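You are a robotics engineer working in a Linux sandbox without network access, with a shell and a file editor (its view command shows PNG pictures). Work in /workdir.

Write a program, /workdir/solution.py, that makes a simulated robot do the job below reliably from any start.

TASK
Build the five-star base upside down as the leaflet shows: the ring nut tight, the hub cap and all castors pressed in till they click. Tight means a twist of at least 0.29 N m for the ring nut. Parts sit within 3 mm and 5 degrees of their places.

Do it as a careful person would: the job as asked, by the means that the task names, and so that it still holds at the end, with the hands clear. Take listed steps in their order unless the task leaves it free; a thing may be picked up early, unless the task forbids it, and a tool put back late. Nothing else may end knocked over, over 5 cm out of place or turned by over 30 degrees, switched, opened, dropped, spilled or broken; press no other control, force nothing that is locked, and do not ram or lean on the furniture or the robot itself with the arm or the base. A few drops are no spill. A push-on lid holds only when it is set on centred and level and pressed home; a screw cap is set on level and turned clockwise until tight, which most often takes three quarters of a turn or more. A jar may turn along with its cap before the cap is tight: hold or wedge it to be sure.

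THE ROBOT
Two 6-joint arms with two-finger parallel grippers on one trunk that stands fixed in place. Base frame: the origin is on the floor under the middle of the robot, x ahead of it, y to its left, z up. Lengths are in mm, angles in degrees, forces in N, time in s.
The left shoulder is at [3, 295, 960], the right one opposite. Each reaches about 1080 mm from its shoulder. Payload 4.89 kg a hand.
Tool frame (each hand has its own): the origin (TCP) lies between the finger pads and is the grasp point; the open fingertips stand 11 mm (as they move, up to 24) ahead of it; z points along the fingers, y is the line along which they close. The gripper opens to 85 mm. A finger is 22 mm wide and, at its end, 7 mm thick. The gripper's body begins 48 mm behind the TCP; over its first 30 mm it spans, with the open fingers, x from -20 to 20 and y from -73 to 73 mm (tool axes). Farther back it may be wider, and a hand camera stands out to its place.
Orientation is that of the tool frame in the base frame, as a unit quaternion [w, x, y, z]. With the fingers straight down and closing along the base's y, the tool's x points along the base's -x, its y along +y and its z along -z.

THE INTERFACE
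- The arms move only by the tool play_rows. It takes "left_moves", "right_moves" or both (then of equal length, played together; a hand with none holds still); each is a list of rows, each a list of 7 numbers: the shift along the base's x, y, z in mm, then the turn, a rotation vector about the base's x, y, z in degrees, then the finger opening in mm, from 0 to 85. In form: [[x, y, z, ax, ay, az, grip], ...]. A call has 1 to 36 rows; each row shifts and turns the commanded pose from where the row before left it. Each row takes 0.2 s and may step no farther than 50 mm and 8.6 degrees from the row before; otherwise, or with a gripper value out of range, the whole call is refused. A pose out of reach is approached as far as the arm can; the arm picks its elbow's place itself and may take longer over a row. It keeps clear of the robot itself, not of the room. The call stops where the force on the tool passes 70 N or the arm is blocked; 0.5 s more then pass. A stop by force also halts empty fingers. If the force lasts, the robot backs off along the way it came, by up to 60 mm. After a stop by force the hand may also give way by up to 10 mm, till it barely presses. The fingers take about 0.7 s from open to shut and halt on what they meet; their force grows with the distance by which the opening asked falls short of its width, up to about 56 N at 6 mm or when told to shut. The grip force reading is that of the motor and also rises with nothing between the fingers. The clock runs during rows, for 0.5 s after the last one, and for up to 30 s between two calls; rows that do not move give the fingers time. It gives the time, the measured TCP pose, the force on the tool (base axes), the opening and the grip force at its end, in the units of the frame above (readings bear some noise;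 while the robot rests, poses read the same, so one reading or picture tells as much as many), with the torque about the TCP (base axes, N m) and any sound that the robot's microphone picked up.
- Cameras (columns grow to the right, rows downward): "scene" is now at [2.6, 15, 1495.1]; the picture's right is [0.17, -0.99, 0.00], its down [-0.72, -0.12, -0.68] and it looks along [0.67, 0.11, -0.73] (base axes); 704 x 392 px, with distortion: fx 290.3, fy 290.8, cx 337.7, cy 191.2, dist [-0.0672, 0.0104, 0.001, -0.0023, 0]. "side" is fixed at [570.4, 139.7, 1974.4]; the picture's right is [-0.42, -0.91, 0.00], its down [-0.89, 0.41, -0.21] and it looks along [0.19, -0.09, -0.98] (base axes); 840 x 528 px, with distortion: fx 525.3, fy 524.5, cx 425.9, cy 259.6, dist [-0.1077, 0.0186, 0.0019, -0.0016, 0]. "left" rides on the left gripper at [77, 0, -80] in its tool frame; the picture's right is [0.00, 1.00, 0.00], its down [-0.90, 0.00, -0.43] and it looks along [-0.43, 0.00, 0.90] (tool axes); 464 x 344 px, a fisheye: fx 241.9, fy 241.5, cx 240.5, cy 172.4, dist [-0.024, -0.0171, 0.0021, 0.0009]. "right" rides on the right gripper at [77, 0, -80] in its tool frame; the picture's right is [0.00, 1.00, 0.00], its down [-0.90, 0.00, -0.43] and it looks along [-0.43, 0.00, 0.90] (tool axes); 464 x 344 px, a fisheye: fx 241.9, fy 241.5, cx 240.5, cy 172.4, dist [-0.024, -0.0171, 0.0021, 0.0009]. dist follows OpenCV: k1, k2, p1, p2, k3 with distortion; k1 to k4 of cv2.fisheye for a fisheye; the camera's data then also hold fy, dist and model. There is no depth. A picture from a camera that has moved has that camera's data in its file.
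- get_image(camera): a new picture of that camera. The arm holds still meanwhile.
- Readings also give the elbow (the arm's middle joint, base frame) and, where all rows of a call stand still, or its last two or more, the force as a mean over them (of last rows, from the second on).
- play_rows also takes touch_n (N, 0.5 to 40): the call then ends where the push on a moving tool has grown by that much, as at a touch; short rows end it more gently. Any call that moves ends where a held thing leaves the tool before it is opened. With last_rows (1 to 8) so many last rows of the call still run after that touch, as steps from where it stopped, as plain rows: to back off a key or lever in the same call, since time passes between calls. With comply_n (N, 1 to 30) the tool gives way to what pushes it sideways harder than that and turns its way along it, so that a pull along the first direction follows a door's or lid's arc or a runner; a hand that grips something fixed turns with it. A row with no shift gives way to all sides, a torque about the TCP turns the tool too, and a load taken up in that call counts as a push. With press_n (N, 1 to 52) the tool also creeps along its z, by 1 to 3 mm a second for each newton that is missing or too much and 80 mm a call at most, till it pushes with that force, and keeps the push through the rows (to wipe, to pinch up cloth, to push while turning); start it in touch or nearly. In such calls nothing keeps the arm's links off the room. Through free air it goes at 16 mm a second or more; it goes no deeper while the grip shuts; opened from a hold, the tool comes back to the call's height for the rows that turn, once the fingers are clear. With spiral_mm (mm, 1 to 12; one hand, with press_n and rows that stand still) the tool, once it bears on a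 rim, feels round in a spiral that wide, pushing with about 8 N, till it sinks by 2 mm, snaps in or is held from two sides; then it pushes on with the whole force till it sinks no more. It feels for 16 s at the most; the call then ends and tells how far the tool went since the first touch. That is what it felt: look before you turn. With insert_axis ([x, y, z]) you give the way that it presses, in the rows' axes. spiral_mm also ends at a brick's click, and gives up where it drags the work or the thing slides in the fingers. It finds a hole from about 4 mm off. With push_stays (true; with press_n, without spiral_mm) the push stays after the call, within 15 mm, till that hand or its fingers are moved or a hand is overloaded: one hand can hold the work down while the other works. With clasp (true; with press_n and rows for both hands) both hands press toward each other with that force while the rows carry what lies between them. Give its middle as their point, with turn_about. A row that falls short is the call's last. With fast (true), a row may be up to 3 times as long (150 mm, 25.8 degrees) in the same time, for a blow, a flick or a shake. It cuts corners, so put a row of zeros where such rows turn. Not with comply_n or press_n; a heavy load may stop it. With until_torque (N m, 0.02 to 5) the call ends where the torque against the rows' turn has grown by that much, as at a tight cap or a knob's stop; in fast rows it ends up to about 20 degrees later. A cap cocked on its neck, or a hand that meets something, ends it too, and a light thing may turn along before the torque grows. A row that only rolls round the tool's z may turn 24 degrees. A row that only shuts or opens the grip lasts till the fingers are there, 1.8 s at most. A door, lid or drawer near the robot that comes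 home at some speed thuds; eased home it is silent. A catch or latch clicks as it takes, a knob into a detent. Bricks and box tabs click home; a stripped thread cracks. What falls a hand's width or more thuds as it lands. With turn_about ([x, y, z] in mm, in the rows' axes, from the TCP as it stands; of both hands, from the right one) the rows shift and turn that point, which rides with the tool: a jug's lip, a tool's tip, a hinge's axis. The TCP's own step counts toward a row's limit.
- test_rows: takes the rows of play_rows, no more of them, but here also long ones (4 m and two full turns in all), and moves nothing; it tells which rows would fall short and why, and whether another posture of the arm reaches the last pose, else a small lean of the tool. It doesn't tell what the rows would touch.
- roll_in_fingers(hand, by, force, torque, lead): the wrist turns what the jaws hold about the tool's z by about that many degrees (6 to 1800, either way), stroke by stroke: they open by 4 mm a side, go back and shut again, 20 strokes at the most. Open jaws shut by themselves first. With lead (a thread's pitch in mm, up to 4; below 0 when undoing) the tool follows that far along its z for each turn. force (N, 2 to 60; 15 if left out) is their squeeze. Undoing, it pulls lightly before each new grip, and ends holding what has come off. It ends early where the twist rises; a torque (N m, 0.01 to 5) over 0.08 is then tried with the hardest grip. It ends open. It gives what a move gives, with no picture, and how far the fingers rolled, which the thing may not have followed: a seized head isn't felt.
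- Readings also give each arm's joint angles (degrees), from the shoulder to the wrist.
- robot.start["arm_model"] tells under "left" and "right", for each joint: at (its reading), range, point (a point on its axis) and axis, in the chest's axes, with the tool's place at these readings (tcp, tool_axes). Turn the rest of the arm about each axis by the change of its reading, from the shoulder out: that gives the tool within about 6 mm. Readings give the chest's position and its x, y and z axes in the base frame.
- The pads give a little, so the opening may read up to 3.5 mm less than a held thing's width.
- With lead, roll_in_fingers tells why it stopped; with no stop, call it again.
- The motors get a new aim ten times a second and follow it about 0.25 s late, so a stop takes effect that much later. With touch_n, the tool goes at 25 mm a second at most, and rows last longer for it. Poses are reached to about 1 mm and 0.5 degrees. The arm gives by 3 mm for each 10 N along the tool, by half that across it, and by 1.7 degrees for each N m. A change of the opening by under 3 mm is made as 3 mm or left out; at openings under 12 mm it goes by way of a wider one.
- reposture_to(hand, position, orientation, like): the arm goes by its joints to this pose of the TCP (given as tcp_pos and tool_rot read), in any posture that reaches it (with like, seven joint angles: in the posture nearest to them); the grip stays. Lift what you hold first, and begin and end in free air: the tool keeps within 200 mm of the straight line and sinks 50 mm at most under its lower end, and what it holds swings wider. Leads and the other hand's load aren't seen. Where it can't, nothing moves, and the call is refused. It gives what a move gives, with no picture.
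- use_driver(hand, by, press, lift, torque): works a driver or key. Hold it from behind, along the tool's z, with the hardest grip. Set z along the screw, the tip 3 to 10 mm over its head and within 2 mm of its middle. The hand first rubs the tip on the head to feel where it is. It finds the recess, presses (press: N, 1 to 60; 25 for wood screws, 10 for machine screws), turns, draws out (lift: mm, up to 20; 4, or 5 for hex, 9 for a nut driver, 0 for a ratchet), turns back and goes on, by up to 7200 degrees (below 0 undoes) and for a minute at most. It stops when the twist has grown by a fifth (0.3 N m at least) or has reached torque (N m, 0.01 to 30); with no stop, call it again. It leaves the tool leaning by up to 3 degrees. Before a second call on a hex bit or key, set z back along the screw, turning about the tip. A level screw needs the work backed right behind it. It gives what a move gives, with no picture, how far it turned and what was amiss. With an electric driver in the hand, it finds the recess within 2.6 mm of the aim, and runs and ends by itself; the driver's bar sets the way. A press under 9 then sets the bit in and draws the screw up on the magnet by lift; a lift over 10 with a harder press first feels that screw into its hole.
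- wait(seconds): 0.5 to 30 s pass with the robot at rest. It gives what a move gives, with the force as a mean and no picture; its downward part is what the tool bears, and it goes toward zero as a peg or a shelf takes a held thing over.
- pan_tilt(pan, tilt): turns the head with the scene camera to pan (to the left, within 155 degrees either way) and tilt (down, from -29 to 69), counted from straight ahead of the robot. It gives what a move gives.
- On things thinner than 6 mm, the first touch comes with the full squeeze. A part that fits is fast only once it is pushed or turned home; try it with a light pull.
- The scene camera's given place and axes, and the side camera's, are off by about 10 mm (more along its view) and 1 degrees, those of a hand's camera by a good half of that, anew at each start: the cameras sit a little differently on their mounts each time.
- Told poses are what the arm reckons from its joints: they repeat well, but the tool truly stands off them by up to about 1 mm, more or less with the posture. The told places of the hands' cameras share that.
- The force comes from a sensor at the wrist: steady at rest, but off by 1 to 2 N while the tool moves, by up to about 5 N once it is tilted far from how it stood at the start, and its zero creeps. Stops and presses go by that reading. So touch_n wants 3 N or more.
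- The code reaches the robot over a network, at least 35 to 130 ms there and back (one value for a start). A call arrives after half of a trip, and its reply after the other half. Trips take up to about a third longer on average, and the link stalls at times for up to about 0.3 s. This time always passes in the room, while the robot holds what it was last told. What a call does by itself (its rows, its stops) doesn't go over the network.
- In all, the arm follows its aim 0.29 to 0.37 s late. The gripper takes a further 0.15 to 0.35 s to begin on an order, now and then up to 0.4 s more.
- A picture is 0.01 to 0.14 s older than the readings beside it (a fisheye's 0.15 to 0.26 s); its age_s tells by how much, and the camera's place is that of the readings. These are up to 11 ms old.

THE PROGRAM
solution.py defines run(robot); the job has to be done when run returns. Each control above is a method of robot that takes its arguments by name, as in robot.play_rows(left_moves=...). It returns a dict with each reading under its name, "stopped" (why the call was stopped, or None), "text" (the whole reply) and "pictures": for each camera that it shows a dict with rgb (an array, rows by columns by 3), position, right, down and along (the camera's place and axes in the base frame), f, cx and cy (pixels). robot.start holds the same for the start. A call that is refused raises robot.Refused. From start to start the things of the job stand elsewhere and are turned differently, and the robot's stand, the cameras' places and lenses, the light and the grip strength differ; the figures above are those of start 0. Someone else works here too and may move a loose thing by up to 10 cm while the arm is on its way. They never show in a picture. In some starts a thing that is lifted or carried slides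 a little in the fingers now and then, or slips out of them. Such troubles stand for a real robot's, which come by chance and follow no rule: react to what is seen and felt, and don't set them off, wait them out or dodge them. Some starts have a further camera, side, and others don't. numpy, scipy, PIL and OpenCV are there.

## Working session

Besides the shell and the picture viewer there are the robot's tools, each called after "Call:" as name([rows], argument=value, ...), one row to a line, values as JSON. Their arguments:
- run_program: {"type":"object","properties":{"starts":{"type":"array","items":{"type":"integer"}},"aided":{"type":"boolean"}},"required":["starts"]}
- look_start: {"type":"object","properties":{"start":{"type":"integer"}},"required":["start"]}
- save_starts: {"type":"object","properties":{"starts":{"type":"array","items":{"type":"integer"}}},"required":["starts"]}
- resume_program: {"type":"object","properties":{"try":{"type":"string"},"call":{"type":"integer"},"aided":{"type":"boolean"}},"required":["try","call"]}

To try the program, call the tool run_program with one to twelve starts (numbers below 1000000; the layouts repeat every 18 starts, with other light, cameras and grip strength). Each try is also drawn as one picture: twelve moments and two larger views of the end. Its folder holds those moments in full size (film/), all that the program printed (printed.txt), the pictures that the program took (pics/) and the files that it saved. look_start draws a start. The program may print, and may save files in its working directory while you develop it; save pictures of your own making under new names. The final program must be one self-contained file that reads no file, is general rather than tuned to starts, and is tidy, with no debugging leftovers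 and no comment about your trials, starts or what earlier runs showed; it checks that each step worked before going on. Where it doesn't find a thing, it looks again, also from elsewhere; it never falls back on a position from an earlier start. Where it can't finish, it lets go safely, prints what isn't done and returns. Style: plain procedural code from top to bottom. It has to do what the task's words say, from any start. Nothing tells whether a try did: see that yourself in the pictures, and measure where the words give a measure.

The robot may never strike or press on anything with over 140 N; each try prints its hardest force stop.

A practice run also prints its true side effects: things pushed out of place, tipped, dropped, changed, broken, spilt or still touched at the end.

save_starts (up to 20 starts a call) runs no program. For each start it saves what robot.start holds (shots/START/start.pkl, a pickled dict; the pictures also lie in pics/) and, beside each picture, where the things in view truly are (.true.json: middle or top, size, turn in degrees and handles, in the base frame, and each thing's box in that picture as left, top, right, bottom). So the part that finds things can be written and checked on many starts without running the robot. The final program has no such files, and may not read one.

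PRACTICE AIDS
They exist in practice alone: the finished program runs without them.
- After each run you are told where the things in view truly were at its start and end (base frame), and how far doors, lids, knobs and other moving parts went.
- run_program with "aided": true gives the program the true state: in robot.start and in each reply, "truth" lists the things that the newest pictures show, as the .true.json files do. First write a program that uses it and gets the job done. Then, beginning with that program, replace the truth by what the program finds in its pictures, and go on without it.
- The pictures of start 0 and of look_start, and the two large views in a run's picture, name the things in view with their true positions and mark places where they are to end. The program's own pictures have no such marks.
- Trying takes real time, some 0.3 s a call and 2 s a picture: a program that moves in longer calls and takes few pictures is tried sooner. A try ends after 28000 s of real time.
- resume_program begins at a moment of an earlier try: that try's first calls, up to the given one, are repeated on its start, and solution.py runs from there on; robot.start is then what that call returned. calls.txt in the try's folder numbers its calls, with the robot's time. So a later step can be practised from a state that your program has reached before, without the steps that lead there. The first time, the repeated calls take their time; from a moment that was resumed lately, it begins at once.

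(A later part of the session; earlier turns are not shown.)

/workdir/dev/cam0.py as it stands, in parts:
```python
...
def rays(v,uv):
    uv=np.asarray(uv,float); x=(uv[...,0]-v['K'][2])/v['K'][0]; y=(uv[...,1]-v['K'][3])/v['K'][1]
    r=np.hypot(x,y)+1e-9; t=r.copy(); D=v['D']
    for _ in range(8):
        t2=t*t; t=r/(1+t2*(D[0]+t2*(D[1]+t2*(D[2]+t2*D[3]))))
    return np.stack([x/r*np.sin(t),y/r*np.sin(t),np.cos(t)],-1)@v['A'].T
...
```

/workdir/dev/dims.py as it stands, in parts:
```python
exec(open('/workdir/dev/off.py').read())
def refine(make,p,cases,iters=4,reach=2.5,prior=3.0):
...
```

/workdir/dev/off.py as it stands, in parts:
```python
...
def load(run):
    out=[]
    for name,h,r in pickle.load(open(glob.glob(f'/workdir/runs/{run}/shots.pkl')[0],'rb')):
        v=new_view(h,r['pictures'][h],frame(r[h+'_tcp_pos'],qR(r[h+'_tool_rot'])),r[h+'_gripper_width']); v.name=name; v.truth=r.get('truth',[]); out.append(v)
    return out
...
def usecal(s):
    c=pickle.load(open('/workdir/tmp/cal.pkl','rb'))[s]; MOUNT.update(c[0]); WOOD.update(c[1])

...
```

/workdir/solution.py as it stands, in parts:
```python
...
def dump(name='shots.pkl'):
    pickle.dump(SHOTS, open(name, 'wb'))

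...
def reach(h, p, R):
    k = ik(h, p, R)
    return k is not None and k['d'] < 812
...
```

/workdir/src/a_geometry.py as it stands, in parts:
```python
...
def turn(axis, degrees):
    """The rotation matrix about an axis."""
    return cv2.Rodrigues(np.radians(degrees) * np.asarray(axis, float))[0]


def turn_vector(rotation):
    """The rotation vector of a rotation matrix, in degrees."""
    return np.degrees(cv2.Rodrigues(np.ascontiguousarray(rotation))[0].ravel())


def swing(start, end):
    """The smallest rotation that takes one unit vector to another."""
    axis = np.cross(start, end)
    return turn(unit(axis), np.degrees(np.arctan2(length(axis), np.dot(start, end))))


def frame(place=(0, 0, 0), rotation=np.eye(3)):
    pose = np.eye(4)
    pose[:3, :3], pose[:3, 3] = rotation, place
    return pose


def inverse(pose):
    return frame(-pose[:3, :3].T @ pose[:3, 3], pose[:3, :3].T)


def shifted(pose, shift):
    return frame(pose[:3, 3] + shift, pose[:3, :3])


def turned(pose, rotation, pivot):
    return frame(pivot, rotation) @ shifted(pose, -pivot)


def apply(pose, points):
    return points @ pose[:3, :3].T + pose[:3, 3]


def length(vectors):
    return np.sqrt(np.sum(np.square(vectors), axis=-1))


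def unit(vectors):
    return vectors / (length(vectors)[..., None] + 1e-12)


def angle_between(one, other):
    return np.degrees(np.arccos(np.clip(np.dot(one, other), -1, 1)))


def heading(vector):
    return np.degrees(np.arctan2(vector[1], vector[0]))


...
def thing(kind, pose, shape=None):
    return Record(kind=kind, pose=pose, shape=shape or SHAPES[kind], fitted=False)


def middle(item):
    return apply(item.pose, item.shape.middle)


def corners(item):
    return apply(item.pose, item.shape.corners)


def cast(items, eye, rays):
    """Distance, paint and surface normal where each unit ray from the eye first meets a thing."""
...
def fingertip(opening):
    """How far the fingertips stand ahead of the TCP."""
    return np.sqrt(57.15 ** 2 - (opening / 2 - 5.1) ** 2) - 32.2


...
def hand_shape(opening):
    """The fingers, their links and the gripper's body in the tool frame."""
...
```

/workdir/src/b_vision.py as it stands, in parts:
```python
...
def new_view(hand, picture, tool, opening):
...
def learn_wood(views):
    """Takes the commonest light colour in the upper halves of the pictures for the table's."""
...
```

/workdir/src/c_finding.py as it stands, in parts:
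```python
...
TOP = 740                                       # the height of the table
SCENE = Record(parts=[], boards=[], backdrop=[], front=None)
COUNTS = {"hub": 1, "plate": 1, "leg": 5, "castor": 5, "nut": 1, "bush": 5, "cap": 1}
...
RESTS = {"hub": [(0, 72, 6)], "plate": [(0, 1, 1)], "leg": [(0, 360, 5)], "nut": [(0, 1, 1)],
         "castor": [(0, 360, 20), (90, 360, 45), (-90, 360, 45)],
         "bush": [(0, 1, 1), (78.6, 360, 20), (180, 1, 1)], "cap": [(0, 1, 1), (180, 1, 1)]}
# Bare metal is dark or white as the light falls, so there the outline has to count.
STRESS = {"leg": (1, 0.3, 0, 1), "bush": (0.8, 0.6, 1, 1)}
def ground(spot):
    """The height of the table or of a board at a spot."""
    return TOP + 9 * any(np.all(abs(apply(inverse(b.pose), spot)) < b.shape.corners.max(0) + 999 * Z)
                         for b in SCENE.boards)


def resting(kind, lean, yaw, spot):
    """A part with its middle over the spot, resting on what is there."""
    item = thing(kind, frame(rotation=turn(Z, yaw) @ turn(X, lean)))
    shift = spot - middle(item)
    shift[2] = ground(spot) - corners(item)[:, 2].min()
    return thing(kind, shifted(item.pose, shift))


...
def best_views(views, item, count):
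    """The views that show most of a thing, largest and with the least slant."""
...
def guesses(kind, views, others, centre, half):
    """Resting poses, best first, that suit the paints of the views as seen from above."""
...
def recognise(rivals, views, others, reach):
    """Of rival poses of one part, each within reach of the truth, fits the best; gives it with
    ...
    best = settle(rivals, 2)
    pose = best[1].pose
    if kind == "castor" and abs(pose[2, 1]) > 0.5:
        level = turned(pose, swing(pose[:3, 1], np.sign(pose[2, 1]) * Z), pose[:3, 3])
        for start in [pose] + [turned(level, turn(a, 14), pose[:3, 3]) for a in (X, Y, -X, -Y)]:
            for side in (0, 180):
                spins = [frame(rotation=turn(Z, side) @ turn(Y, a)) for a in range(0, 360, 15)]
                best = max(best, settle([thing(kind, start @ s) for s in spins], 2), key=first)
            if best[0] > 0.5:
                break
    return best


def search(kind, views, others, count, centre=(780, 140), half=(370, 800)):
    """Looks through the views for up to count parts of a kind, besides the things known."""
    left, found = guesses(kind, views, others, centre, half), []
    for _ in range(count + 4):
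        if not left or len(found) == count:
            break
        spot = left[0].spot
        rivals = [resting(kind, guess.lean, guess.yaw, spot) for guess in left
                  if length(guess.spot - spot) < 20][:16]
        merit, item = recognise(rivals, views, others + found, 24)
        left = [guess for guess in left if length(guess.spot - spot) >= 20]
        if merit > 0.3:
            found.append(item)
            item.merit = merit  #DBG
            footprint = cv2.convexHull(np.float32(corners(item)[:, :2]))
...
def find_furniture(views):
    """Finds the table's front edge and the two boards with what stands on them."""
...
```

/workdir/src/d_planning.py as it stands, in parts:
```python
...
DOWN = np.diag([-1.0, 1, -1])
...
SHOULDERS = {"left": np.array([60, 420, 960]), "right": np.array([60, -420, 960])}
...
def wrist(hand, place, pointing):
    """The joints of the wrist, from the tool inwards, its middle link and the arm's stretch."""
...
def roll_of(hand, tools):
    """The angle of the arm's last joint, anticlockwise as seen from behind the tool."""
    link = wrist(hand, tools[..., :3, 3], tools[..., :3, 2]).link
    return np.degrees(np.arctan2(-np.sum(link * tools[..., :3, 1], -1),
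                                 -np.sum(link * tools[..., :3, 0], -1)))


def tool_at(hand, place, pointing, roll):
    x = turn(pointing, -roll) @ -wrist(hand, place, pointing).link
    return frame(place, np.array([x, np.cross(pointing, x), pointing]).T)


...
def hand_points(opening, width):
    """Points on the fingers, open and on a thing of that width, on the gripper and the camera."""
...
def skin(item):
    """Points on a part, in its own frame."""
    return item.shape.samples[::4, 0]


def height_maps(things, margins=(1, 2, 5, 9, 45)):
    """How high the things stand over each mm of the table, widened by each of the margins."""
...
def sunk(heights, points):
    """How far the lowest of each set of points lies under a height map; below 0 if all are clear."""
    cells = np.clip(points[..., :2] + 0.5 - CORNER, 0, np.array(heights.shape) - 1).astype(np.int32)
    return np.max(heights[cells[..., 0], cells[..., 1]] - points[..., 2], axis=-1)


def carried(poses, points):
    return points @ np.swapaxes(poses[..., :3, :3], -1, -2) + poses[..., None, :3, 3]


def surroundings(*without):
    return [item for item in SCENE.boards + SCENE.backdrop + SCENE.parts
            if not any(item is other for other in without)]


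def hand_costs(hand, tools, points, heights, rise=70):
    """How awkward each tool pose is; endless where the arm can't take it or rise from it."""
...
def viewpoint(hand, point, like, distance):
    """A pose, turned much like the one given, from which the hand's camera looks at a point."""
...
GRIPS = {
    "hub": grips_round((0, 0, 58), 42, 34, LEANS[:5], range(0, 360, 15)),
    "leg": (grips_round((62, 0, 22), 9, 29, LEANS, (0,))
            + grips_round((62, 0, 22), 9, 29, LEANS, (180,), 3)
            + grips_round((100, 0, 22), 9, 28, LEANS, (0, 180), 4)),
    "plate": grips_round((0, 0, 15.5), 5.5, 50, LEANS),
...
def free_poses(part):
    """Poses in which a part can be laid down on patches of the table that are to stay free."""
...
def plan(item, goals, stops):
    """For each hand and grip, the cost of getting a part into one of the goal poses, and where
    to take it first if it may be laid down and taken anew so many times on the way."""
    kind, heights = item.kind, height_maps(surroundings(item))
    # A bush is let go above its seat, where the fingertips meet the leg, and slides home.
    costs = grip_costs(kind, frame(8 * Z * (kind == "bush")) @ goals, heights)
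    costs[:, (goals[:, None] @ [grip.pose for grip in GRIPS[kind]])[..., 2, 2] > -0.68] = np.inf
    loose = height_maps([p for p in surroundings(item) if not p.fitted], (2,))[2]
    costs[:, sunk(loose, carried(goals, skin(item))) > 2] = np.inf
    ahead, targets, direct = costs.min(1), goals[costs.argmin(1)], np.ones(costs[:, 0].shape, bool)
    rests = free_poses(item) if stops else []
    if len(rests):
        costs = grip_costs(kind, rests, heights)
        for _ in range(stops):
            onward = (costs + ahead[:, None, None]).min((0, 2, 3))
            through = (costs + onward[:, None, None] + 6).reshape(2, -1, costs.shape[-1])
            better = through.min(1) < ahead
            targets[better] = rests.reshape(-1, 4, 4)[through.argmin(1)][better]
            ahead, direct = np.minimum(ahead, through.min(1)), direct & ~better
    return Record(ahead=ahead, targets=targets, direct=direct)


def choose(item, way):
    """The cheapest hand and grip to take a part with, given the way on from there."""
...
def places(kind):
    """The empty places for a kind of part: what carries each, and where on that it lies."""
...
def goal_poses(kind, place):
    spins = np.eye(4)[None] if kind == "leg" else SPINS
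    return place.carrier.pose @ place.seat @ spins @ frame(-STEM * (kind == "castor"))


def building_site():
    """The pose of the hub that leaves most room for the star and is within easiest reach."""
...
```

```bash
cd /workdir; python3 - <<'E'
s=open('src/d_planning.py').read()
s=s.replace('''    costs[:, sunk(loose, carried(goals, skin(item))) > 2] = np.inf
''','''    costs[:, sunk(loose, carried(goals, skin(item))) > 2] = np.inf
    if kind == "castor":        # once fitted, it stands in the way of taking others close by
        for other in parts(kind, False):
            near = length((goals[:, :3, 3] - middle(other))[:, :2]) < 125
            costs[:, near] += 12 * (other is not item)
''')
open('src/d_planning.py','w').write(s)

s=open('src/c_finding.py').read()
s=s.replace('''            if best[0] > 0.5:
                break
    return best
''','''            if best[0] > 0.5:
                break
    elif kind != "castor":
        level_off(best[1], views, others)
    return best


def level_off(item, views, others):
    """Sets a part exactly as it rests on level ground, if the views agree as well with that."""
    axis = item.pose[:3, 2]
    lean = min((rest[0] for rest in RESTS[item.kind]), key=lambda a: abs(a - angle_between(axis, Z)))
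    axis_at_rest = turn(Z, heading(axis)) @ turn(Y, lean) @ Z
    level = thing(item.kind, turned(item.pose, swing(axis, axis_at_rest), middle(item)))
    level.pose = shifted(level.pose, (ground(middle(item)) - corners(level)[:, 2].min()) * Z)
    if length(corners(level) - corners(item)).max() < 6:
        score = fit([level], views, others, FLAT, reaches=(4, 2.5, 2))
        if score > 0.92 * fit([item], views, others, [1] * 6, reaches=(2,)):
            item.pose = level.pose
''')
s=s.replace('''# Bare metal is dark''','''FLAT = (3, 3, 0.05, 0.05, 0.05, 3)              # the slack of a thing that can only slide
# Bare metal is dark''')
open('src/c_finding.py','w').write(s)
E
cat > src/e_moving.py <<'E'
# ------------------------------------------------------------------------------------ moving

ROBOT = Record(link=None, clicks=0)
ARMS = {hand: Record(pose=None, width=85, opening=85, load=None, hold=None) for hand in HANDS}
PARKS = {"left": frame((560, 640, 1000), DOWN), "right": frame((560, -560, 1000), DOWN)}
STILL = [np.zeros(6)]


def note(reply):
    """Keeps the readings of a reply, and moves what a hand holds along with it."""
    for hand, arm in ARMS.items():
        w, *axis = reply[hand + "_tool_rot"]
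        angle = 2 * np.degrees(np.arctan2(length(np.array(axis)), w))
        arm.pose = frame(reply[hand + "_tcp_pos"], turn(unit(np.array(axis)), angle))
        arm.width, arm.force = reply[hand + "_gripper_width"], np.array(reply[hand + "_ft_force"])
        arm.twist = reply[hand + "_moment"][2]
        if arm.load:
            arm.load.pose = arm.pose @ arm.hold
    heard = [line for line in reply.get("text", "").splitlines() if line.startswith("heard")]
    ROBOT.clicks += any("snap" in line or "click" in line for line in heard)


def rows(hand, start, end, stride, angle=8):
    """Equal rows from one pose to another, with the hand's opening."""
    step = np.r_[end[:3, 3] - start[:3, 3], turn_vector(end[:3, :3] @ start[:3, :3].T)]
    count = int(np.ceil(max(length(step[:3]) / stride, length(step[3:]) / angle) - 0.002))
    return [[*map(float, step / max(count, 1)), float(ARMS[hand].opening)]] * count


def still(hand, count):
    return [[0, 0, 0, 0, 0, 0, float(ARMS[hand].opening)]] * count


def play(hand, moves, **options):
    """Plays rows with one hand; gives why they were stopped, if they were."""
    arm, stopped = ARMS[hand], None
    while moves and not stopped:
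        reply = ROBOT.link.play_rows(**{hand + "_moves": moves[:36]}, **options)
        note(reply)
        trace_reply(hand, moves[:36], options, reply)  #DBG
        moves, stopped = moves[36:], reply["stopped"]
    if arm.load and (arm.width < 8 or "left the tool" in (stopped or "")):
        kind, arm.load = arm.load.kind, None
        raise RuntimeError(f"the {kind} slipped out of the fingers")
    return stopped


def set_fingers(hand, opening):
    ARMS[hand].opening = opening
    play(hand, still(hand, 1))


def bulk(hand, opening):
    """Points on the hand and on its load in the tool frame, now and at another opening."""
    arm = ARMS[hand]
    points = hand_points(round(opening or arm.width), round(arm.width))
    return np.r_[points, apply(arm.hold, skin(arm.load))] if arm.load else points


def lift(hand, height):
    pose = ARMS[hand].pose
    play(hand, rows(hand, pose, shifted(pose, height * Z), 15))


def route(hand, goal, opening):
    """Tool poses from above the hand's pose to above the goal, clear of all that is known."""
    start = ARMS[hand].pose
    shift, bend = (goal - start)[:3, 3], turn_vector(swing(start[:3, 2], goal[:3, 2]))
    roll, last = roll_of(hand, start), roll_of(hand, goal)
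    count = int(max(length(shift) / 65, (abs(last - roll) + length(bend)) / 15)) + 1
    way = np.array([tool_at(hand, start[:3, 3] + share * shift, turn(bend, share) @ start[:3, 2],
                            roll + share * (last - roll))
                    for share in np.linspace(0, 1, 2 * count + 1)])
    heights = height_maps(surroundings(ARMS[hand].load), (18, 45))
    joints = wrist(hand, way[:, :3, 3], way[:, :3, 2]).joints
    level = way[:, 2, 3] + np.maximum(sunk(heights[18], carried(way, bulk(hand, opening))) + 18,
                                      np.maximum(sunk(heights[45], joints - 70 * Z), 0))
    level = np.max([level, np.r_[level[1:], 0], np.r_[0, level[:-1]]], axis=0)
    way[:, 2, 3] = np.minimum(np.maximum.accumulate(level), np.maximum.accumulate(level[::-1])[::-1])
    return [within_reach(hand, pose) for pose in way[::2]]


def within_reach(hand, pose):
    """The pose, drawn towards the shoulder as far as it is beyond the arm's reach."""
    excess = max(wrist(hand, pose[:3, 3], pose[:3, 2]).stretch - 811, 0)
    return shifted(pose, 1.05 * excess * unit((SHOULDERS[hand] - pose[:3, 3]) * (1, 1, 0)))


def travel(hand, goal, opening=None):
    """Takes the hand up, over what is in its way and down to the goal, the other hand parked."""
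    arm, other = ARMS[hand], HANDS[hand == "left"]
    if goal is not PARKS[hand] and length((ARMS[other].pose - PARKS[other])[:3, 3]) > 30:
        travel(other, PARKS[other])
    goal = within_reach(hand, goal)
    way = route(hand, goal, opening)
    moves = rows(hand, arm.pose, way[0], 20 if arm.load else 40) + still(hand, 1)
    arm.opening = opening or arm.opening
    for start, end in zip(way, way[1:]):
        moves += rows(hand, start, end, 80, 20)
    moves += still(hand, 1) + rows(hand, way[-1], goal, 30) + still(hand, 1)
    if play(hand, moves, fast=True) or length((arm.pose - goal)[:3, 3]) > 12:
        raise RuntimeError(f"the {hand} hand was held up on its way")
    if abs(arm.width - arm.opening) > 2 and not arm.load:
        set_fingers(hand, arm.opening)


def feel_down(hand, goal, beyond=0, stride=5):
    """Lowers the hand to the goal and so far beyond, or till it touches; gives the height left."""
    arm = ARMS[hand]
    above = shifted(goal, (arm.pose - goal)[2, 3] * Z)
    play(hand, rows(hand, arm.pose, above, 5, 2)
         + rows(hand, above, shifted(goal, -beyond * Z), stride), touch_n=5)
    return (arm.pose - goal)[2, 3]


def look(hand):
    arm = ARMS[hand]
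    view = new_view(hand, ROBOT.link.get_image(camera=hand)["pictures"][hand], arm.pose, arm.width)
    trace_view(view)  #DBG
    return view


def look_at(hand, point, like, distance):
    """A view of the point, in a list that is empty if the hand can't take one."""
    pose = viewpoint(hand, point, like, distance)
    if pose is None:
        return []
    travel(hand, pose, None if ARMS[hand].load else 85)
    return [look(hand)]
E
cat > src/f_keeping.py <<'E'
# ---------------------------------------------------------------------- keeping track of things

LOOKOUTS = {"left": [(745, 330), (935, 330), (935, 650), (745, 650)],
            "right": [(745, -330), (935, -330), (925, -50), (745, -50)]}


def survey(tour):
    """Views of the whole table by the empty hands, from other places on each tour."""
    views, (ahead, aside, yaw) = [], ((0, 0, 0), (-20, 150, 30), (-110, -60, -45))[tour % 3]
    for hand in HANDS:
        side = np.sign(SHOULDERS[hand][1])
        for x, y in LOOKOUTS[hand] if not ARMS[hand].load else []:
            views += look_at(hand, np.array([x + ahead, y + side * aside, TOP]),
                             turn(Z, side * yaw) @ DOWN, 330)
    return views


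def calibrate(hand, hub):
    """Looks at the hub from four sides, to learn where it is and how the camera sits."""
    spot, views = middle(hub), []
    outward = heading(spot - SHOULDERS[hand])
    for yaw, lean in ((0, 30), (-75, 20), (0, 10), (75, 20)):
        views += look_at(hand, spot, turn(Z, outward + yaw) @ turn(Y, -lean) @ DOWN, 210)
    MOUNT[hand], slack = np.eye(4), (10, 10, 0.1, 0.2, 0.2, 5)
    fit([hub], views, [], slack, reaches=(14, 10, 6, 4), calibrate=hand)
    rivals = [resting("hub", 0, yaw, middle(hub)) for yaw in range(0, 72, 6)]
    hub.pose = max(rivals, key=lambda rival: fit([rival], views, [], FLAT, reaches=(4, 2))).pose
    score = fit([hub], views, [], slack, reaches=(4, 3, 2, 2), calibrate=hand)
    trace("calibrated", hand, len(views), round(score, 2), say(hub), MOUNT[hand][:3, 3], turn_vector(MOUNT[hand][:3, :3]))  #DBG
    return len(views) > 2 and score > 0.55


def get_bearings():
    """Learns the table, the boards and the cameras; gives the views that it took, or none."""
    for tour in range(3):
        views = survey(tour)
        learn_wood(views)
        find_furniture(views)
        spots = [guess.spot for guess in guesses("hub", views, [], (780, 140), (370, 800))]
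        spots = [spot for spot in spots if ground(spot) == TOP] or spots
        SCENE.parts = [resting("hub", 0, 0, spot) for spot in spots[:1]]
        if SCENE.parts and all(calibrate(hand, SCENE.parts[0]) for hand in HANDS[::-1]):
            find_furniture(views)
            return views
        MOUNT.update({hand: np.eye(4) for hand in HANDS})
    return []


def in_hand(item):
    return any(item is arm.load for arm in ARMS.values())


def on_table(*without):
    return [p for p in SCENE.parts if not in_hand(p) and not any(p is item for item in without)]


def base():
    """The hub, then all that is fitted to it."""
    return parts("hub", True) + [p for p in SCENE.parts if p.fitted and p.kind != "hub"]


def follow_base(views, others):
    """Follows small shifts of the base; tells whether it is seen where it should be."""
    fitted, before = base(), [item.pose for item in base()]
    score = fit(fitted, views, others, FLAT, reaches=(8, 4, 2))
    trace("base", round(score, 2), change(before[0], fitted[0].pose))  #DBG
    if score < 0.4:
        for item, pose in zip(fitted, before):
            item.pose = pose
    return score >= 0.4


def find_base(views):
    """Finds the base after it was moved, by its legs or, without any, by its hub."""
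    fitted = base()
    marks, loose = parts("leg", True) or fitted, on_table(*fitted)
    views, best = best_views(views, fitted[0], 4), (0.35, fitted)
    for seen, known in product(search(marks[0].kind, views, loose, len(marks),
                                      middle(fitted[0]), 420), marks):
        rival = [thing(p.kind, seen.pose @ inverse(known.pose) @ p.pose) for p in fitted]
        if length(middle(rival[0]) - middle(fitted[0])) < 160:
            score = fit(rival, views[:2], loose + rival, FLAT, reaches=(4, 2))
            best = max(best, (score, rival), key=first)
    for item, found in zip(fitted, best[1]):
        item.pose = found.pose
    trace("base sought", round(best[0], 2), say(fitted[0]))  #DBG


def sits_right(item, goal):
    """Whether a part lies well within the tolerance of a goal pose."""
    if item.kind == "leg":
        return length(corners(item) - apply(goal, item.shape.corners)).max() < 4.5
    point = STEM * (item.kind == "castor")
    return (length(apply(item.pose, point) - apply(goal, point)) < 2.5
            and angle_between(item.pose[:3, 2], goal[:3, 2]) < 6)


def take_stock(kind, views=()):
    """Checks the parts that are known and looks for the others, till none of a kind is missing."""
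    for tour in range(3):
        views = [*views, *survey(tour)] if tour or not views else views
        if base() and not follow_base(best_views(views, base()[0], 3), on_table()):
            find_base(views)
        for item in on_table(*base()) if not tour else []:
            merit, seen = recognise([item], views, on_table(item), 10)
            item.pose = seen.pose
            if merit < 0.3:
                SCENE.parts = [p for p in SCENE.parts if p is not item]
        for name, count in COUNTS.items():
            if len(parts(name)) < count:
                SCENE.parts += search(name, views, on_table(), count - len(parts(name)))
        trace("stock", tour, {name: len(parts(name)) for name in COUNTS})  #DBG
        if all(len(parts(name)) == COUNTS[name] for name in COUNTS if kind in (name, None)):
            return


def inspect(hand, item, like):
    """Looks closely at a loose part from two sides, and round about if it isn't there."""
    spot, others = middle(item), on_table(item)
    aside = turn(Z, -50 * np.sign(roll_of(hand, frame(spot, like)) + 0.1)) @ like
    views = look_at(hand, spot, aside, 175) + look_at(hand, spot, like, 165)
    merit, seen = recognise([item], views, others, 16) if views else (0, item)
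    trace("inspect", round(merit, 2), say(seen), change(item.pose, seen.pose))  #DBG
    if merit < 0.35:
        views = look_at(hand, spot, aside, 300) + look_at(hand, spot, like, 300)
        found = search(item.kind, views, others, 1, spot, 150 + item.shape.radius) if views else []
        if not found:
            raise RuntimeError(f"the {item.kind} isn't where it was")
        seen = found[0]
        trace("found again", say(seen))  #DBG
    item.pose = seen.pose
    return merit >= 0.35
E
cat > src/g_building.py <<'E'
# ---------------------------------------------------------------------------------- building

# How deep each part goes into its place, and how far the hand stands back to see that place.
FITS = {"leg": (14.6, 0), "plate": (43.5, 75), "nut": (19.3, 45), "cap": (10.5, 35),
        "bush": (20, 10), "castor": (22.1, 0)}
DOWNWARD = [0, 0, -1]


def pick(choice):
    """Takes hold of a part as chosen."""
    hand, arm, grip = choice.hand, ARMS[choice.hand], choice.grip
    tool = choice.pose @ grip.pose
    points = apply(tool, hand_points(grip.opening, grip.opening))
    travel(hand, shifted(tool, (sunk(height_maps(surroundings(), (9,))[9], points) + 6) * Z),
           grip.opening)
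    if feel_down(hand, tool) > 3:
        raise RuntimeError(f"the fingers met something above the {choice.item.kind}")
    arm.wide = grip.opening
    set_fingers(hand, 0)
    if not -6 < arm.width - grip.width < 4:
        set_fingers(hand, arm.wide)
        raise RuntimeError(f"the {choice.item.kind} wasn't between the fingers")
    arm.load, arm.hold = choice.item, inverse(arm.pose) @ choice.pose


def release(hand):
    ARMS[hand].load = None
    set_fingers(hand, ARMS[hand].wide)


def lay_down(hand, target):
    """Sets the hand's load down on the table."""
    tool = target @ inverse(ARMS[hand].hold)
    travel(hand, shifted(tool, 16 * Z))
    feel_down(hand, tool, 6, 4)
    release(hand)


def lay_aside(hand):
    """Sets the hand's load down wherever there is room for it."""
    arm = ARMS[hand]
    poses = free_poses(arm.load).reshape(-1, 4, 4)
    costs = hand_costs(hand, poses @ inverse(arm.hold), hand_points(arm.wide, round(arm.width)) - 3 * Z,
                       height_maps(surroundings(arm.load)))
    if np.isfinite(costs).any():
        lay_down(hand, poses[np.argmin(costs)])
    else:
        feel_down(hand, shifted(arm.pose, (TOP - arm.pose[2, 3]) * Z))
        release(hand)


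def check_hold(hand, view):
    """Sees how the load lies in the fingers; it may have slid along them or tipped."""
    arm, axes = ARMS[hand], ARMS[hand].pose[:3, :3]
    item, others = arm.load, on_table()
    best = thing(item.kind, item.pose)
    score = fit([best], [view], others, (1.5, 0.4, 0.7, 0.7, 1.5, 0.7), axes)
    trace("hold", round(score, 2), change(arm.hold, inverse(arm.pose) @ best.pose))  #DBG
    item.pose, arm.hold = best.pose, inverse(arm.pose) @ best.pose
    return score > 0.3


def push_home(hand, kind, tool):
    """Lowers the load into its place and presses it if it has to click; tells whether it is home."""
    clicks, short = ROBOT.clicks, {"bush": 8, "castor": 6}.get(kind, 3)
    left = feel_down(hand, tool, 3, 3)
    if left > FITS[kind][0] - 5:
        play(hand, still(hand, 3), press_n=10, spiral_mm=4, insert_axis=DOWNWARD)
        left = (ARMS[hand].pose - tool)[2, 3]
    if short < left < FITS[kind][0] - 3:
        play(hand, still(hand, 6), press_n=15, insert_axis=DOWNWARD)
        left = (ARMS[hand].pose - tool)[2, 3]
    trace("left", round(left, 1), (ARMS[hand].pose - tool)[:2, 3])  #DBG
    if kind not in ("cap", "castor") or left > short:
        return left <= short
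    for force in (25, 40, 52, 52):
        if ROBOT.clicks == clicks:
            play(hand, still(hand, 5), press_n=force, insert_axis=DOWNWARD)
    return ROBOT.clicks > clicks


def install(hand, target):
    """Puts the hand's load into its place on the base and lets go of it there."""
    arm, item = ARMS[hand], ARMS[hand].load
    depth, back = FITS[item.kind]
    carrier = min(places(item.kind),
                  key=lambda place: length((place.carrier.pose @ place.seat - target)[:3, 3])).carrier
    seat = inverse(carrier.pose) @ target
    for _ in range(4):
        tool = carrier.pose @ seat @ inverse(arm.hold)
        travel(hand, shifted(tool, (depth + 20) * Z - back * unit(tool[:3, 0] * (1, 1, 0))))
        view = look(hand)
        if not check_hold(hand, view):
            raise RuntimeError(f"the {item.kind} has turned in the fingers")
        if not follow_base([view], SCENE.parts):
            raise RuntimeError("the base isn't where it was")
        before = carrier.pose  #DBG
        stack = [p for p in base() if length((p.pose - carrier.pose)[:2, 3]) < 5]
        score = (  #DBG
        fit(stack, [view], SCENE.parts, np.divide(FLAT, 3), reaches=(3, 2))
        ); trace("carrier", round(score, 2), change(before, carrier.pose))  #DBG
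        tool = carrier.pose @ seat @ inverse(arm.hold)
        travel(hand, shifted(tool, (depth + 5) * Z))
        if push_home(hand, item.kind, tool):
            release(hand)
            return confirm(hand, item, carrier, seat)
        lift(hand, depth + 20)
    raise RuntimeError(f"the {item.kind} didn't go into its place")


def confirm(hand, item, carrier, seat):
    """Looks whether a part that was let go sits in its place, and keeps where that is."""
    item.pose, like = carrier.pose @ seat, ARMS[hand].pose[:3, :3]
    views = look_at(hand, middle(item), like, 165)
    follow_base(views, on_table())
    goal = item.pose = carrier.pose @ seat
    score = fit([item], views, on_table(), (2, 2, 1, 1, 1, 2))
    trace("confirm", round(score, 2), change(goal, item.pose))  #DBG
    if item.kind not in ("cap", "castor") and not (score > 0.35 and sits_right(item, goal)):
        raise RuntimeError(f"the {item.kind} doesn't sit right")
    item.pose, item.fitted = goal, True
    fit([item], views, on_table(), np.divide(FLAT, 3), reaches=(3, 2))


def goals_for(kind):
    if kind == "hub":
        return building_site() @ np.array([frame(rotation=spoke) for spoke in STAR])
    return np.concatenate([goal_poses(kind, place) for place in places(kind)])


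def advance(kind):
    """Takes the handiest loose part of a kind to its place, or a step nearer to it."""
    goals = goals_for(kind)
    ways = [(item, plan(item, goals, 2)) for item in parts(kind, False)]
    if not ways:
        raise RuntimeError(f"no loose {kind} is in sight")
    item, way = min(ways, key=lambda pair: choose(*pair).cost)
    for _ in range(3):
        choice = choose(item, way)
        trace("choice", choice.hand, round(choice.cost, 1), choice.direct, say(item))  #DBG
        if not np.isfinite(choice.cost):
            raise RuntimeError(f"there is no way to take the {kind} to its place")
        if inspect(choice.hand, item, (choice.pose @ choice.grip.pose)[:3, :3]):
            break
    choice = choose(item, way)
    if not np.isfinite(choice.cost):
        raise RuntimeError(f"the {kind} can't be taken as it lies")
    trace("pick", choice.hand, round(choice.cost, 1), choice.direct, [g is choice.grip for g in GRIPS[kind]].index(True))  #DBG
    pick(choice)
    if choice.direct and kind != "hub":
        install(choice.hand, choice.target)
    else:
        lay_down(choice.hand, choice.target)
    if choice.direct and kind == "hub":
        inspect(choice.hand, item, ARMS[choice.hand].pose[:3, :3])
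        item.fitted = length((item.pose - choice.target)[:3, 3]) < 12


def turn_nut(hand, degrees, step, **options):
    """Rolls the hand clockwise about its own axis; gives why it stopped, if it did."""
    row = [*map(float, step * ARMS[hand].pose[:3, 2]), float(ARMS[hand].opening)]
    return play(hand, [[0, 0, 0, *row]] * int(degrees / abs(step)), **options)


def tighten():
    """Screws the ring nut down stroke by stroke; gives the twist that it bears in the end."""
    nut = parts("nut")[0]
    place = np.array([*nut.pose[:2, 3], TOP + 50.5 + fingertip(55)])
    hand = min(HANDS, key=lambda side: wrist(side, place, -Z).stretch)
    arm, turned_by, twist = ARMS[hand], 0, 0
    start = tool_at(hand, place, -Z, 156)
    travel(hand, shifted(start, 30 * Z), 70)
    arm.wide = 70
    if feel_down(hand, start) > 3:
        raise RuntimeError("the fingers met something above the nut")
    for _ in range(8):
        slack = arm.twist
        set_fingers(hand, 0)
        if abs(arm.width - 55) > 4:
            raise RuntimeError("the nut wasn't between the fingers")
        roll = roll_of(hand, arm.pose)
        snug = turn_nut(hand, 312, 24 if turned_by < 600 else 8.6, press_n=8, until_torque=0.18)
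        turned_by += roll - roll_of(hand, arm.pose)
        trace("stroke", round(turned_by), snug)  #DBG
        while snug and roll_of(hand, arm.pose) > -165 and twist < 0.42 and turned_by < 1500:
            turn_nut(hand, 3, 1, press_n=20)
            play(hand, still(hand, 3), press_n=20)
            twist, turned_by = abs(arm.twist - slack), turned_by + 3
        release(hand)
        if twist >= 0.42:
            break
        turn_nut(hand, 156 - roll_of(hand, arm.pose), -24)
        play(hand, rows(hand, arm.pose, start, 10))
    nut.pose = shifted(nut.pose, -6.4 * Z)
    return twist


def recover(kind):
    """Frees the hands after a mishap and looks the table over."""
    for hand, arm in ARMS.items():
        if not arm.load and arm.opening == 0:
            release(hand)
        if arm.pose[2, 3] < TOP + 150:
            lift(hand, 50)
    take_stock(kind)
    for hand, arm in ARMS.items():
        if arm.load:
            lay_aside(hand)


def persist(kind, done, step):
    """Repeats a step till its work is done, recovering from mishaps; tells whether it is."""
    mishaps, troubled = 0, False
    for _ in range(8 + 4 * COUNTS[kind]):
        if done() or mishaps > 3 + COUNTS[kind]:
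            break
        try:
            if troubled:
                recover(kind)
            troubled = False
            if not done():
                step()
        except (RuntimeError, ROBOT.link.Refused) as mishap:
            print(f"Mishap: {mishap}.")
            trace("MISHAP", mishap)  #DBG
            mishaps, troubled = mishaps + 1, True
    return done()


def build():
    """Does the steps of the leaflet in their order; gives the first that isn't done."""
    views = get_bearings()
    if not views:
        return "finding the hub"
    take_stock(None, views)
    twists = [0]
    for kind in ("hub", "leg", "plate", "nut", "cap", "bush", "castor"):
        if not persist(kind, lambda: len(parts(kind, True)) == COUNTS[kind], lambda: advance(kind)):
            return f"fitting the {kind}"
        if kind == "nut" and not persist(kind, lambda: twists[-1] > 0.35, lambda: twists.append(tighten())):
            return "tightening the nut"
    return None


def run(robot):
    ROBOT.link = robot
    cv2.setNumThreads(1)
    note(robot.start)
    undone = build()
    for hand, arm in ARMS.items():
        if arm.load:
            lay_aside(hand)
        travel(hand, PARKS[hand], 85)
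    print(f"Not done: {undone} and the steps after it." if undone else "The base is built.")
E
cat > src/z_debug.py <<'E'
import pickle, time, traceback
np.set_printoptions(suppress=True, precision=1, linewidth=200)
DEBUG = Record(log=None, views=[], t=0)
def trace(*words):
    if DEBUG.log is None: DEBUG.log = open("log.txt", "w")
    print("%6.1f" % DEBUG.t, *words, file=DEBUG.log, flush=True)
def say(it): return '%s %s z%s yaw %.1f' % (it.kind, middle(it).round(1), np.array2string(it.pose[:3, 2], precision=2), heading(it.pose[:3, 0]))
def change(a, b): return 'moved %s %s' % ((b - a)[:3, 3], turn_vector(b[:3, :3] @ a[:3, :3].T))
def trace_reply(hand, moves, options, reply):
    DEBUG.t = reply["t"]; arm = ARMS[hand]
    extra = [l for l in reply["text"].split("\n") if not l.startswith(("left_", "right_", "chest", "head", "t:", "stopped", "left joints", "right joints", "truth"))]
    trace("   .", hand[0], len(moves), *["%s=%s" % (k[:6], v) for k, v in options.items() if k not in ("insert_axis", "fast")], arm.pose[:3, 3], "lean %.0f roll %.0f" % (angle_between(arm.pose[:3, 2], -Z), roll_of(hand, arm.pose)),
          "F", arm.force, "Mz", arm.twist, "w", arm.width, (reply["stopped"] or "").split("): ")[-1][:40], " | ".join(extra)[:150])
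def trace_view(view):
    record = dict(vars(view), maps=None, rgb=cv2.imencode(".png", view.rgb)[1], gripper=(view.gripper.pose, ARMS[view.hand].width), mount=dict(MOUNT), wood=dict(WOOD),
                  parts=[(p.kind, p.pose, p.fitted, in_hand(p)) for p in SCENE.parts], boards=[(b.kind, b.pose) for b in SCENE.boards])
    with open("views.pkl", "ab") as f: pickle.dump(record, f)
    DEBUG.views.append(0); trace("   view", len(DEBUG.views) - 1, view.hand)
plain_run = run
def run(robot):
    try: plain_run(robot)
    except Exception:
        trace(traceback.format_exc()); print(traceback.format_exc()[-600:])
    for p in SCENE.parts: trace("end", p.fitted, say(p))
    print("t", DEBUG.t)
E
cat > dev/build.py <<'E'
import glob,sys,re
final='final' in sys.argv
out=[]
for f in sorted(glob.glob('/workdir/src/*.py')):
    if final and 'z_debug' in f: continue
    s=open(f).read()
    if final: s=''.join(l for l in s.splitlines(True) if not l.rstrip().endswith('#DBG'))
    out.append(s.strip('\n'))
open(sys.argv[-1] if sys.argv[-1].endswith('.py') and len(sys.argv)>1 else '/workdir/solution.py','w').write('\n\n\n'.join(out)+'\n')
E
cp solution.py dev/last_experiment.py; python3 dev/build.py; wc solution.py; python3 -m pyflakes solution.py 2>&1 | head
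```

```text
 1440  8756 69378 solution.py
python3.13: No module named pyflakes
```

```bash
cd /workdir; cat > dev/mock.py <<'E'
"""kinematic mock: python3 dev/mock.py START  (runs in tmp/mockSTART)"""
import os,sys
exec(open('/workdir/dev/off.py').read())
S=int(sys.argv[1]); opts=sys.argv[2:]
V=load(f'007_start{S}'); usecal(S); find_furniture([v for v in V if v.name=='survey'])
W=[thing(k,p) for k,p in pickle.load(open(f'/workdir/tmp/parts{S}.pkl','rb'))]
for p in W:
    if p.kind!='castor':
        ax=p.pose[:3,2]; lean=min((r[0] for r in RESTS[p.kind]),key=lambda a:abs(a-angle_between(ax,Z)))
        p.pose=turned(p.pose,swing(ax,turn(Z,heading(ax))@turn(Y,lean)@Z),middle(p)); p.pose=shifted(p.pose,(ground(middle(p))-corners(p)[:,2].min())*Z)
B=list(SCENE.boards); FRONT=SCENE.front; v0=V[0]
rng=np.random.default_rng(S); TM={h:frame(rng.normal(0,3,3),turn(rng.normal(0,.35,3),1)) for h in HANDS}
uu,vv=np.meshgrid(np.arange(464),np.arange(344)); d=(np.stack([uu,vv],-1).reshape(-1,2)-v0.centre)/v0.focus; b=length(d); a=b.copy()
for _ in range(8): a=b/(1+a**2*np.polyval(v0.bend[::-1],a**2))
RAYS=np.c_[d/(b[:,None]+1e-9)*np.sin(a)[:,None],np.cos(a)]
CAM=frame((77,0,-80),np.array([[0,1,0],[-0.9028,0,-0.4302],[-0.4302,0,0.9028]]).T)
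COL=np.array([(190,165,140),(105,75,50),(30,30,30),(95,95,95),(150,150,150),(110,110,110),(170,170,170),(55,55,55),(4,4,4),(215,210,200),(190,70,20),(40,40,40)],float)
class Robot:
    class Refused(Exception): pass
    def __init__(s):
        s.p={'left':frame((559,45,1024),DOWN),'right':frame((490,-418,1028),DOWN)}; s.w={h:85. for h in HANDS}; s.held={h:None for h in HANDS}; s.t=0; s.nut=0; s.M=0; s.picks=0; s.start=s.reply(None,'')
    def reply(s,stop,text):
        r=dict(t=s.t,stopped=stop,text=text)
        for h in HANDS:
            q=Rot.from_matrix(s.p[h][:3,:3]).as_quat(); r.update({h+'_tcp_pos':s.p[h][:3,3].round(1).tolist(),h+'_tool_rot':np.r_[q[3],q[:3]].round(3).tolist(),h+'_gripper_width':s.w[h],h+'_ft_force':[0,0,0],h+'_moment':[0,0,s.M]})
        return r
    def floor(s,it):
        hub=[p for p in W if p.kind=='hub'][0]; k=it.kind
        seats={'leg':[hub.pose@frame(r@X*PIN,r) for r in STAR],'plate':[hub.pose@frame(29.8*Z)],'nut':[hub.pose@frame((54-6.4*min(s.nut,1090)/1090)*Z)],'cap':[hub.pose@frame(62.8*Z)],
               'bush':[p.pose@frame((SOCKET,0,9.8)) for p in W if p.kind=='leg'],'castor':[p.pose@frame(4.9*Z) for p in W if p.kind=='bush']}.get(k,[])
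        pt=apply(it.pose,STEM*(k=='castor'))
        for se in seats:
            e=length((pt-se[:3,3])[:2])
            if e<6: s.err=e; s.seat=se; return pt[2]-se[2,3]
        s.err=None
        return corners(it)[:,2].min()-(TOP+9*any(np.all(abs(apply(inverse(b.pose),middle(it))[:2])<b.shape.corners.max(0)[:2]) for b in B))
    def play_rows(s,left_moves=None,right_moves=None,fast=False,touch_n=None,press_n=None,until_torque=None,**kw):
        h='left' if left_moves else 'right'; R=np.array(left_moves or right_moves); stop=None; text=''
        assert len(R)<=36 and R.shape[1]==7 and R[:,6].min()>=0 and R[:,6].max()<=85
        for r in R:
            rv=length(r[3:6]); roll=rv>0 and abs(unit(r[3:6])@s.p[h][:3,2])>.9999 and not r[:3].any()
            assert length(r[:3])<=50*(3 if fast else 1) and rv<=(25.8 if fast else 24.001 if roll else 8.601),(r,fast)
        for r in R:
            s.t+=.2; old=s.p[h]; s.p[h]=frame(old[:3,3]+r[:3],turn(r[3:6],1)@old[:3,:3]); T=s.p[h]
            if wrist(h,T[:3,3],T[:3,2]).stretch>820 or abs(roll_of(h,T))>174: print('REACH',s.t,h,T[:3,3],wrist(h,T[:3,3],T[:3,2]).stretch,roll_of(h,T))
            if s.held[h] and r[6]>s.w[h]:
                it=s.held[h][0]; s.held[h]=None; s.M=0; gap=s.floor(it); it.pose=shifted(it.pose,-gap*Z)
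                if s.err is not None: it.pose=shifted(it.pose,(s.seat[:3,3]-apply(it.pose,STEM*(it.kind=='castor'))))
                print('%.0f released'%s.t,h,it.kind,'gap %.1f'%gap,'err',s.err and round(s.err,2),'tilt %.1f'%angle_between(it.pose[:3,2],Z),flush=True)
            if not s.held[h]:
                s.w[h]=float(r[6])
                if r[6]==0:
                    for it in W:
                        if length(middle(it)-T[:3,3])>120: continue
                        g=np.array([(x,0,fingertip(30)-z) for x in np.linspace(-10,10,9) for z in np.linspace(1,30,12)]); f=[]
                        for sg in (1,-1):
                            eye=apply(T,np.array([0,sg*3000.,10])); f.append((3000-cast([it],eye,unit(apply(T,g)-eye))[0]).max())
                        if np.isfinite(f[0]+f[1]) and max(f)<42 and min(f)>0:
                            it.pose=shifted(it.pose,-T[:3,1]*(f[0]-f[1])/2*(it.kind!='nut' or not s.nut)); s.held[h]=(it,inverse(T)@it.pose); s.w[h]=float(f[0]+f[1]); s.picks+=1
            if s.held[h]:
                it,hold=s.held[h]; it.pose=T@hold; gap=s.floor(it)
                if it.kind=='nut' and s.err is not None and gap<1 and r[5]<0 and press_n:
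                    s.nut+=-r[5]; s.M=.05+max(0,s.nut-1090)*.02
                    if until_torque and s.M>until_torque+.05: stop='torque'
                if (gap<0 and touch_n) or press_n:
                    s.p[h]=shifted(T,-gap*Z); it.pose=s.p[h]@hold
                    if touch_n and r[2]<0: stop='touch'
                    if press_n and press_n>30: text='heard: snap'
                elif gap<-4: print('HELD SUNK',s.t,it.kind,gap)
            pts=apply(s.p[h],hand_points(round(s.w[h]),round(s.w[h])))
            if r[:6].any():
                near=[p for p in W+B if not (s.held[h] and p is s.held[h][0]) and length((middle(p)-T[:3,3])[:2])<330]
                for p in near:
                    loc=apply(inverse(p.pose),pts); out=np.maximum.reduceat(loc@p.shape.normals.T-p.shape.offsets,p.shape.firsts,axis=1)
                    if out.min()<-1: print('HIT %.1f'%s.t,h,p.kind,round(out.min(),1))
            if stop: break
        s.t+=.6
        return s.reply(stop,text)
    def get_image(s,camera):
        told=s.p[camera]@CAM; C=told@TM[camera]; rays=RAYS@C[:3,:3].T; eye=C[:3,3]
        far,paint,nor=cast(W+B+[thing('hand',s.p[camera],hand_shape(round(s.w[camera])))],eye,rays)
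        rgb=COL[paint]*(.8+.2*nor[:,2:3]); x=eye[0]+rays[:,0]*(TOP-eye[2])/np.minimum(rays[:,2],-1e-3)
        rgb[(paint==TABLE)&((x<FRONT)|(x>1400))]=(120,125,135)
        rgb=cv2.GaussianBlur(rgb.reshape(344,464,3),(0,0),.6)+rng.normal(0,2,(344,464,3)); s.t+=.2
        return dict(pictures={camera:dict(rgb=rgb.clip(0,255).astype(np.uint8),position=told[:3,3],right=told[:3,0],down=told[:3,1],along=told[:3,2],f=v0.focus[0],fy=v0.focus[1],cx=v0.centre[0],cy=v0.centre[1],dist=v0.bend)})
d=f'/workdir/tmp/mock{S}'; os.system(f'rm -rf {d}; mkdir -p {d}'); os.chdir(d)
G={}; exec(compile(open('/workdir/solution.py').read(),'/workdir/solution.py','exec'),G)
t0=time.time(); G['run'](Robot()); print('real',time.time()-t0)
E
timeout 550 python3 dev/mock.py 0 > tmp/m0.txt 2>&1 & timeout 550 python3 dev/mock.py 3 > tmp/m3.txt 2>&1; wait; tail -40 tmp/m0.txt; grep -v "   \. \|   view" tmp/mock0/log.txt | cut -c1-170 | head -50
```

```text
86 released left hub gap 0.0 err None tilt 0.0
109 released left leg gap 0.0 err 0.1 tilt 0.2
130 released left leg gap 0.0 err 0.17 tilt 0.0
151 released left leg gap 0.0 err 0.09 tilt 0.1
172 released left leg gap 0.0 err 0.07 tilt 0.1
194 released left leg gap 0.0 err 0.22 tilt 0.0
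216 released left plate gap 0.0 err 0.18 tilt 0.0
235 released left nut gap 0.0 err 0.14 tilt 0.1
247 released left nut gap 0.1 err 0.13 tilt 0.1
256 released left nut gap 0.1 err 0.09 tilt 0.1
270 released left nut gap 0.1 err 0.08 tilt 0.1
282 released left nut gap 0.0 err 0.14 tilt 0.1
302 released left cap gap 0.0 err 0.09 tilt 0.1
HIT 324.0 right leg -2.4
HIT 324.2 right leg -5.1
325 released right bush gap 0.0 err 0.18 tilt 0.1
HIT 342.8 right leg -2.3
HIT 343.0 right leg -3.6
344 released right bush gap 0.0 err 0.15 tilt 0.1
HIT 367.4 left leg -2.3
HIT 367.6 left leg -5.0
368 released left bush gap -0.0 err 0.01 tilt 0.1
HIT 389.2 right leg -2.4
HIT 389.4 right leg -5.0
390 released right bush gap 0.0 err 0.12 tilt 0.1
HIT 414.4 left leg -2.2
HIT 414.6 left leg -4.0
HIT 414.8 left leg -4.0
416 released left bush gap 0.0 err 0.1 tilt 0.1
444 released right castor gap 0.0 err 0.03 tilt 0.1
470 released right castor gap 0.0 err 0.26 tilt 0.3
495 released right castor gap 0.0 err 0.51 tilt 0.2
515 released right castor gap 0.0 err None tilt 90.2
542 released left castor gap 0.0 err 0.37 tilt 0.3
565 released right castor gap 0.0 err None tilt 89.6
593 released left castor gap 0.0 err 0.16 tilt 0.3
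The base is built.
t 600.6000000000032
real 101.13477730751038
  32.6 calibrated right 4 0.94 hub [851.5  82.  776.7] z[ 0. -0.  1.] yaw 10.7 [ 4.4  2.9 -1.9] [-0.5 -0.4  0.3]
  47.6 calibrated left 4 0.95 hub [851.4  82.  776.7] z[0. 0. 1.] yaw 11.0 [ 0.2 -0.3  2.1] [ 0.  -0.1  0.1]
  47.6 stock 0 {'hub': 1, 'plate': 1, 'leg': 4, 'castor': 5, 'nut': 1, 'bush': 5, 'cap': 1}
  68.2 stock 1 {'hub': 1, 'plate': 1, 'leg': 5, 'castor': 5, 'nut': 1, 'bush': 5, 'cap': 1}
  68.2 choice left 0.0 True hub [852.2  82.  776.7] z[0. 0. 1.] yaw 10.8
  77.0 inspect 0.93 hub [851.5  82.  776.7] z[-0. -0.  1.] yaw 11.1 moved [-0.7  0.   0. ] [ 0.  -0.   0.2]
  77.0 pick left 0.0 True 115
  91.2 inspect 0.93 hub [766.  116.9 776.7] z[-0. -0.  1.] yaw 4.0 moved [-0.  -0.1  0. ] [-0.   0.   0.1]
  91.2 choice left 0.0 True leg [737.3 411.8 763.9] z[ 0. -0.  1.] yaw 0.1
  96.0 inspect 0.97 leg [737.3 411.8 763.9] z[ 0. -0.  1.] yaw 0.2 moved [ 0.  -0.1  0. ] [-0.  0.  0.]
  96.0 pick left 0.0 True 0
 103.6 hold 0.99 moved [-0.  -0.1  0.3] [-0.  -0.1 -0. ]
 103.6 base 0.94 moved [ 0.1 -0.1 -0. ] [ 0. -0.  0.]
 103.6 carrier 0.93 moved [-0.  0. -0.] [ 0. -0. -0.]
 108.8 left -0.3 [ 0.1 -0.1]
 111.2 base 0.98 moved [ 0.  -0.1 -0. ] [ 0.   0.  -0.1]
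 111.2 confirm 0.99 moved [-0.1  0.   0. ] [-0.1  0.2  0.1]
 111.2 choice left 0.1 True leg [736.9 473.5 763.9] z[0. 0. 1.] yaw 0.2
 116.2 inspect 0.97 leg [737.  473.5 763.9] z[ 0. -0.  1.] yaw 0.2 moved [ 0.1 -0.1  0. ] [0. 0. 0.]
 116.2 pick left 0.1 True 0
 124.2 hold 0.99 moved [-0.   0.   0.3] [-0.1 -0.   0.1]
 124.2 base 0.96 moved [-0.3  0.1 -0. ] [-0.   0.  -0.1]
 124.2 carrier 0.95 moved [-0.   0.1 -0. ] [ 0.  -0.   0.3]
 129.4 left -0.3 [-0. -0.]
 132.0 base 0.97 moved [-0.  -0.1 -0. ] [-0.  0.  0.]
 132.0 confirm 1.0 moved [-0.1 -0.1 -0.1] [ 0.1  0.  -0.1]
 132.0 choice left 0.3 True leg [736.8 535.8 763.9] z[-0. -0.  1.] yaw 0.0
 137.6 inspect 0.97 leg [736.8 535.7 764. ] z[ 0. -0.  1.] yaw 0.1 moved [ 0.  -0.2  0. ] [0.  0.  0.1]
 137.6 pick left 0.2 True 0
 145.4 hold 0.99 moved [-0.1 -0.   0.4] [-0.  -0.1  0. ]
 145.4 base 0.96 moved [ 0.4  0.3 -0. ] [0.  0.  0.1]
 145.4 carrier 0.97 moved [ 0.  -0.1 -0. ] [-0.   0.  -0.3]
 150.6 left -0.2 [0.  0.1]
 153.2 base 0.98 moved [ 0.  0. -0.] [-0.  0. -0.]
 153.2 confirm 1.0 moved [0. 0. 0.] [-0.1  0.1 -0. ]
 153.2 choice left 0.5 True leg [736.5 597.5 763.9] z[-0.  0.  1.] yaw -0.1
 158.2 inspect 0.96 leg [736.5 597.4 764. ] z[ 0. -0.  1.] yaw 0.0 moved [ 0.1 -0.2  0. ] [0.  0.  0.1]
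 158.2 pick left 0.5 True 0
 166.4 hold 0.97 moved [-0.  -0.1  0.3] [-0.1 -0.1  0. ]
 166.4 base 0.96 moved [-0.5  0.   0. ] [-0.  -0.  -0.1]
 166.4 carrier 0.93 moved [ 0.   0.1 -0. ] [-0.  -0.   0.3]
 171.6 left -0.3 [-0.  0.]
 174.2 base 0.98 moved [-0.1  0.  -0. ] [0. 0. 0.]
 174.2 confirm 0.98 moved [-0.1  0.1 -0. ] [ 0.1 -0.  -0. ]
 174.2 choice left 0.9 True leg [736.1 659.5 764. ] z[0. 0. 1.] yaw 0.1
 180.0 inspect 0.97 leg [736.2 659.5 763.9] z[ 0. -0.  1.] yaw 0.1 moved [ 0.1 -0.2  0. ] [0.  0.  0.1]
 180.0 pick left 0.9 True 0
 189.0 hold 0.96 moved [-0.  -0.   0.2] [-0.1 -0.   0. ]
 189.0 base 0.93 moved [ 0.1  0.2 -0. ] [-0.   0.   0.1]
 189.0 carrier 0.92 moved [ 0.2 -0.1 -0. ] [-0. -0.  0.]
```

```bash
cd /workdir; grep -v HIT tmp/m3.txt | tail -22; grep HIT tmp/m3.txt | grep -v leg
```

```text
223 released left nut gap 0.1 err 0.14 tilt 0.1
232 released left nut gap 0.1 err 0.13 tilt 0.1
245 released left nut gap 0.1 err 0.03 tilt 0.1
258 released left nut gap 0.0 err 0.18 tilt 0.1
277 released left cap gap -0.0 err 0.18 tilt 0.1
298 released left bush gap 0.0 err 0.15 tilt 0.1
319 released right bush gap 0.0 err 0.18 tilt 0.0
338 released right bush gap 0.0 err 0.25 tilt 0.1
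362 released left bush gap 0.0 err 0.17 tilt 0.1
382 released left bush gap 0.0 err None tilt 78.6
397 released left bush gap 0.0 err None tilt 0.1
414 released left bush gap 0.0 err 0.15 tilt 0.2
441 released right castor gap 0.0 err 0.07 tilt 0.1
471 released left castor gap 0.0 err 0.16 tilt 0.2
499 released right castor gap 0.0 err 0.16 tilt 0.3
522 released left castor gap 0.0 err None tilt 90.5
545 released left castor gap 0.0 err 0.24 tilt 0.2
565 released right castor gap 0.0 err None tilt 90.5
592 released left castor gap 0.0 err 0.33 tilt 0.3
The base is built.
t 599.8000000000029
real 99.04949307441711
```

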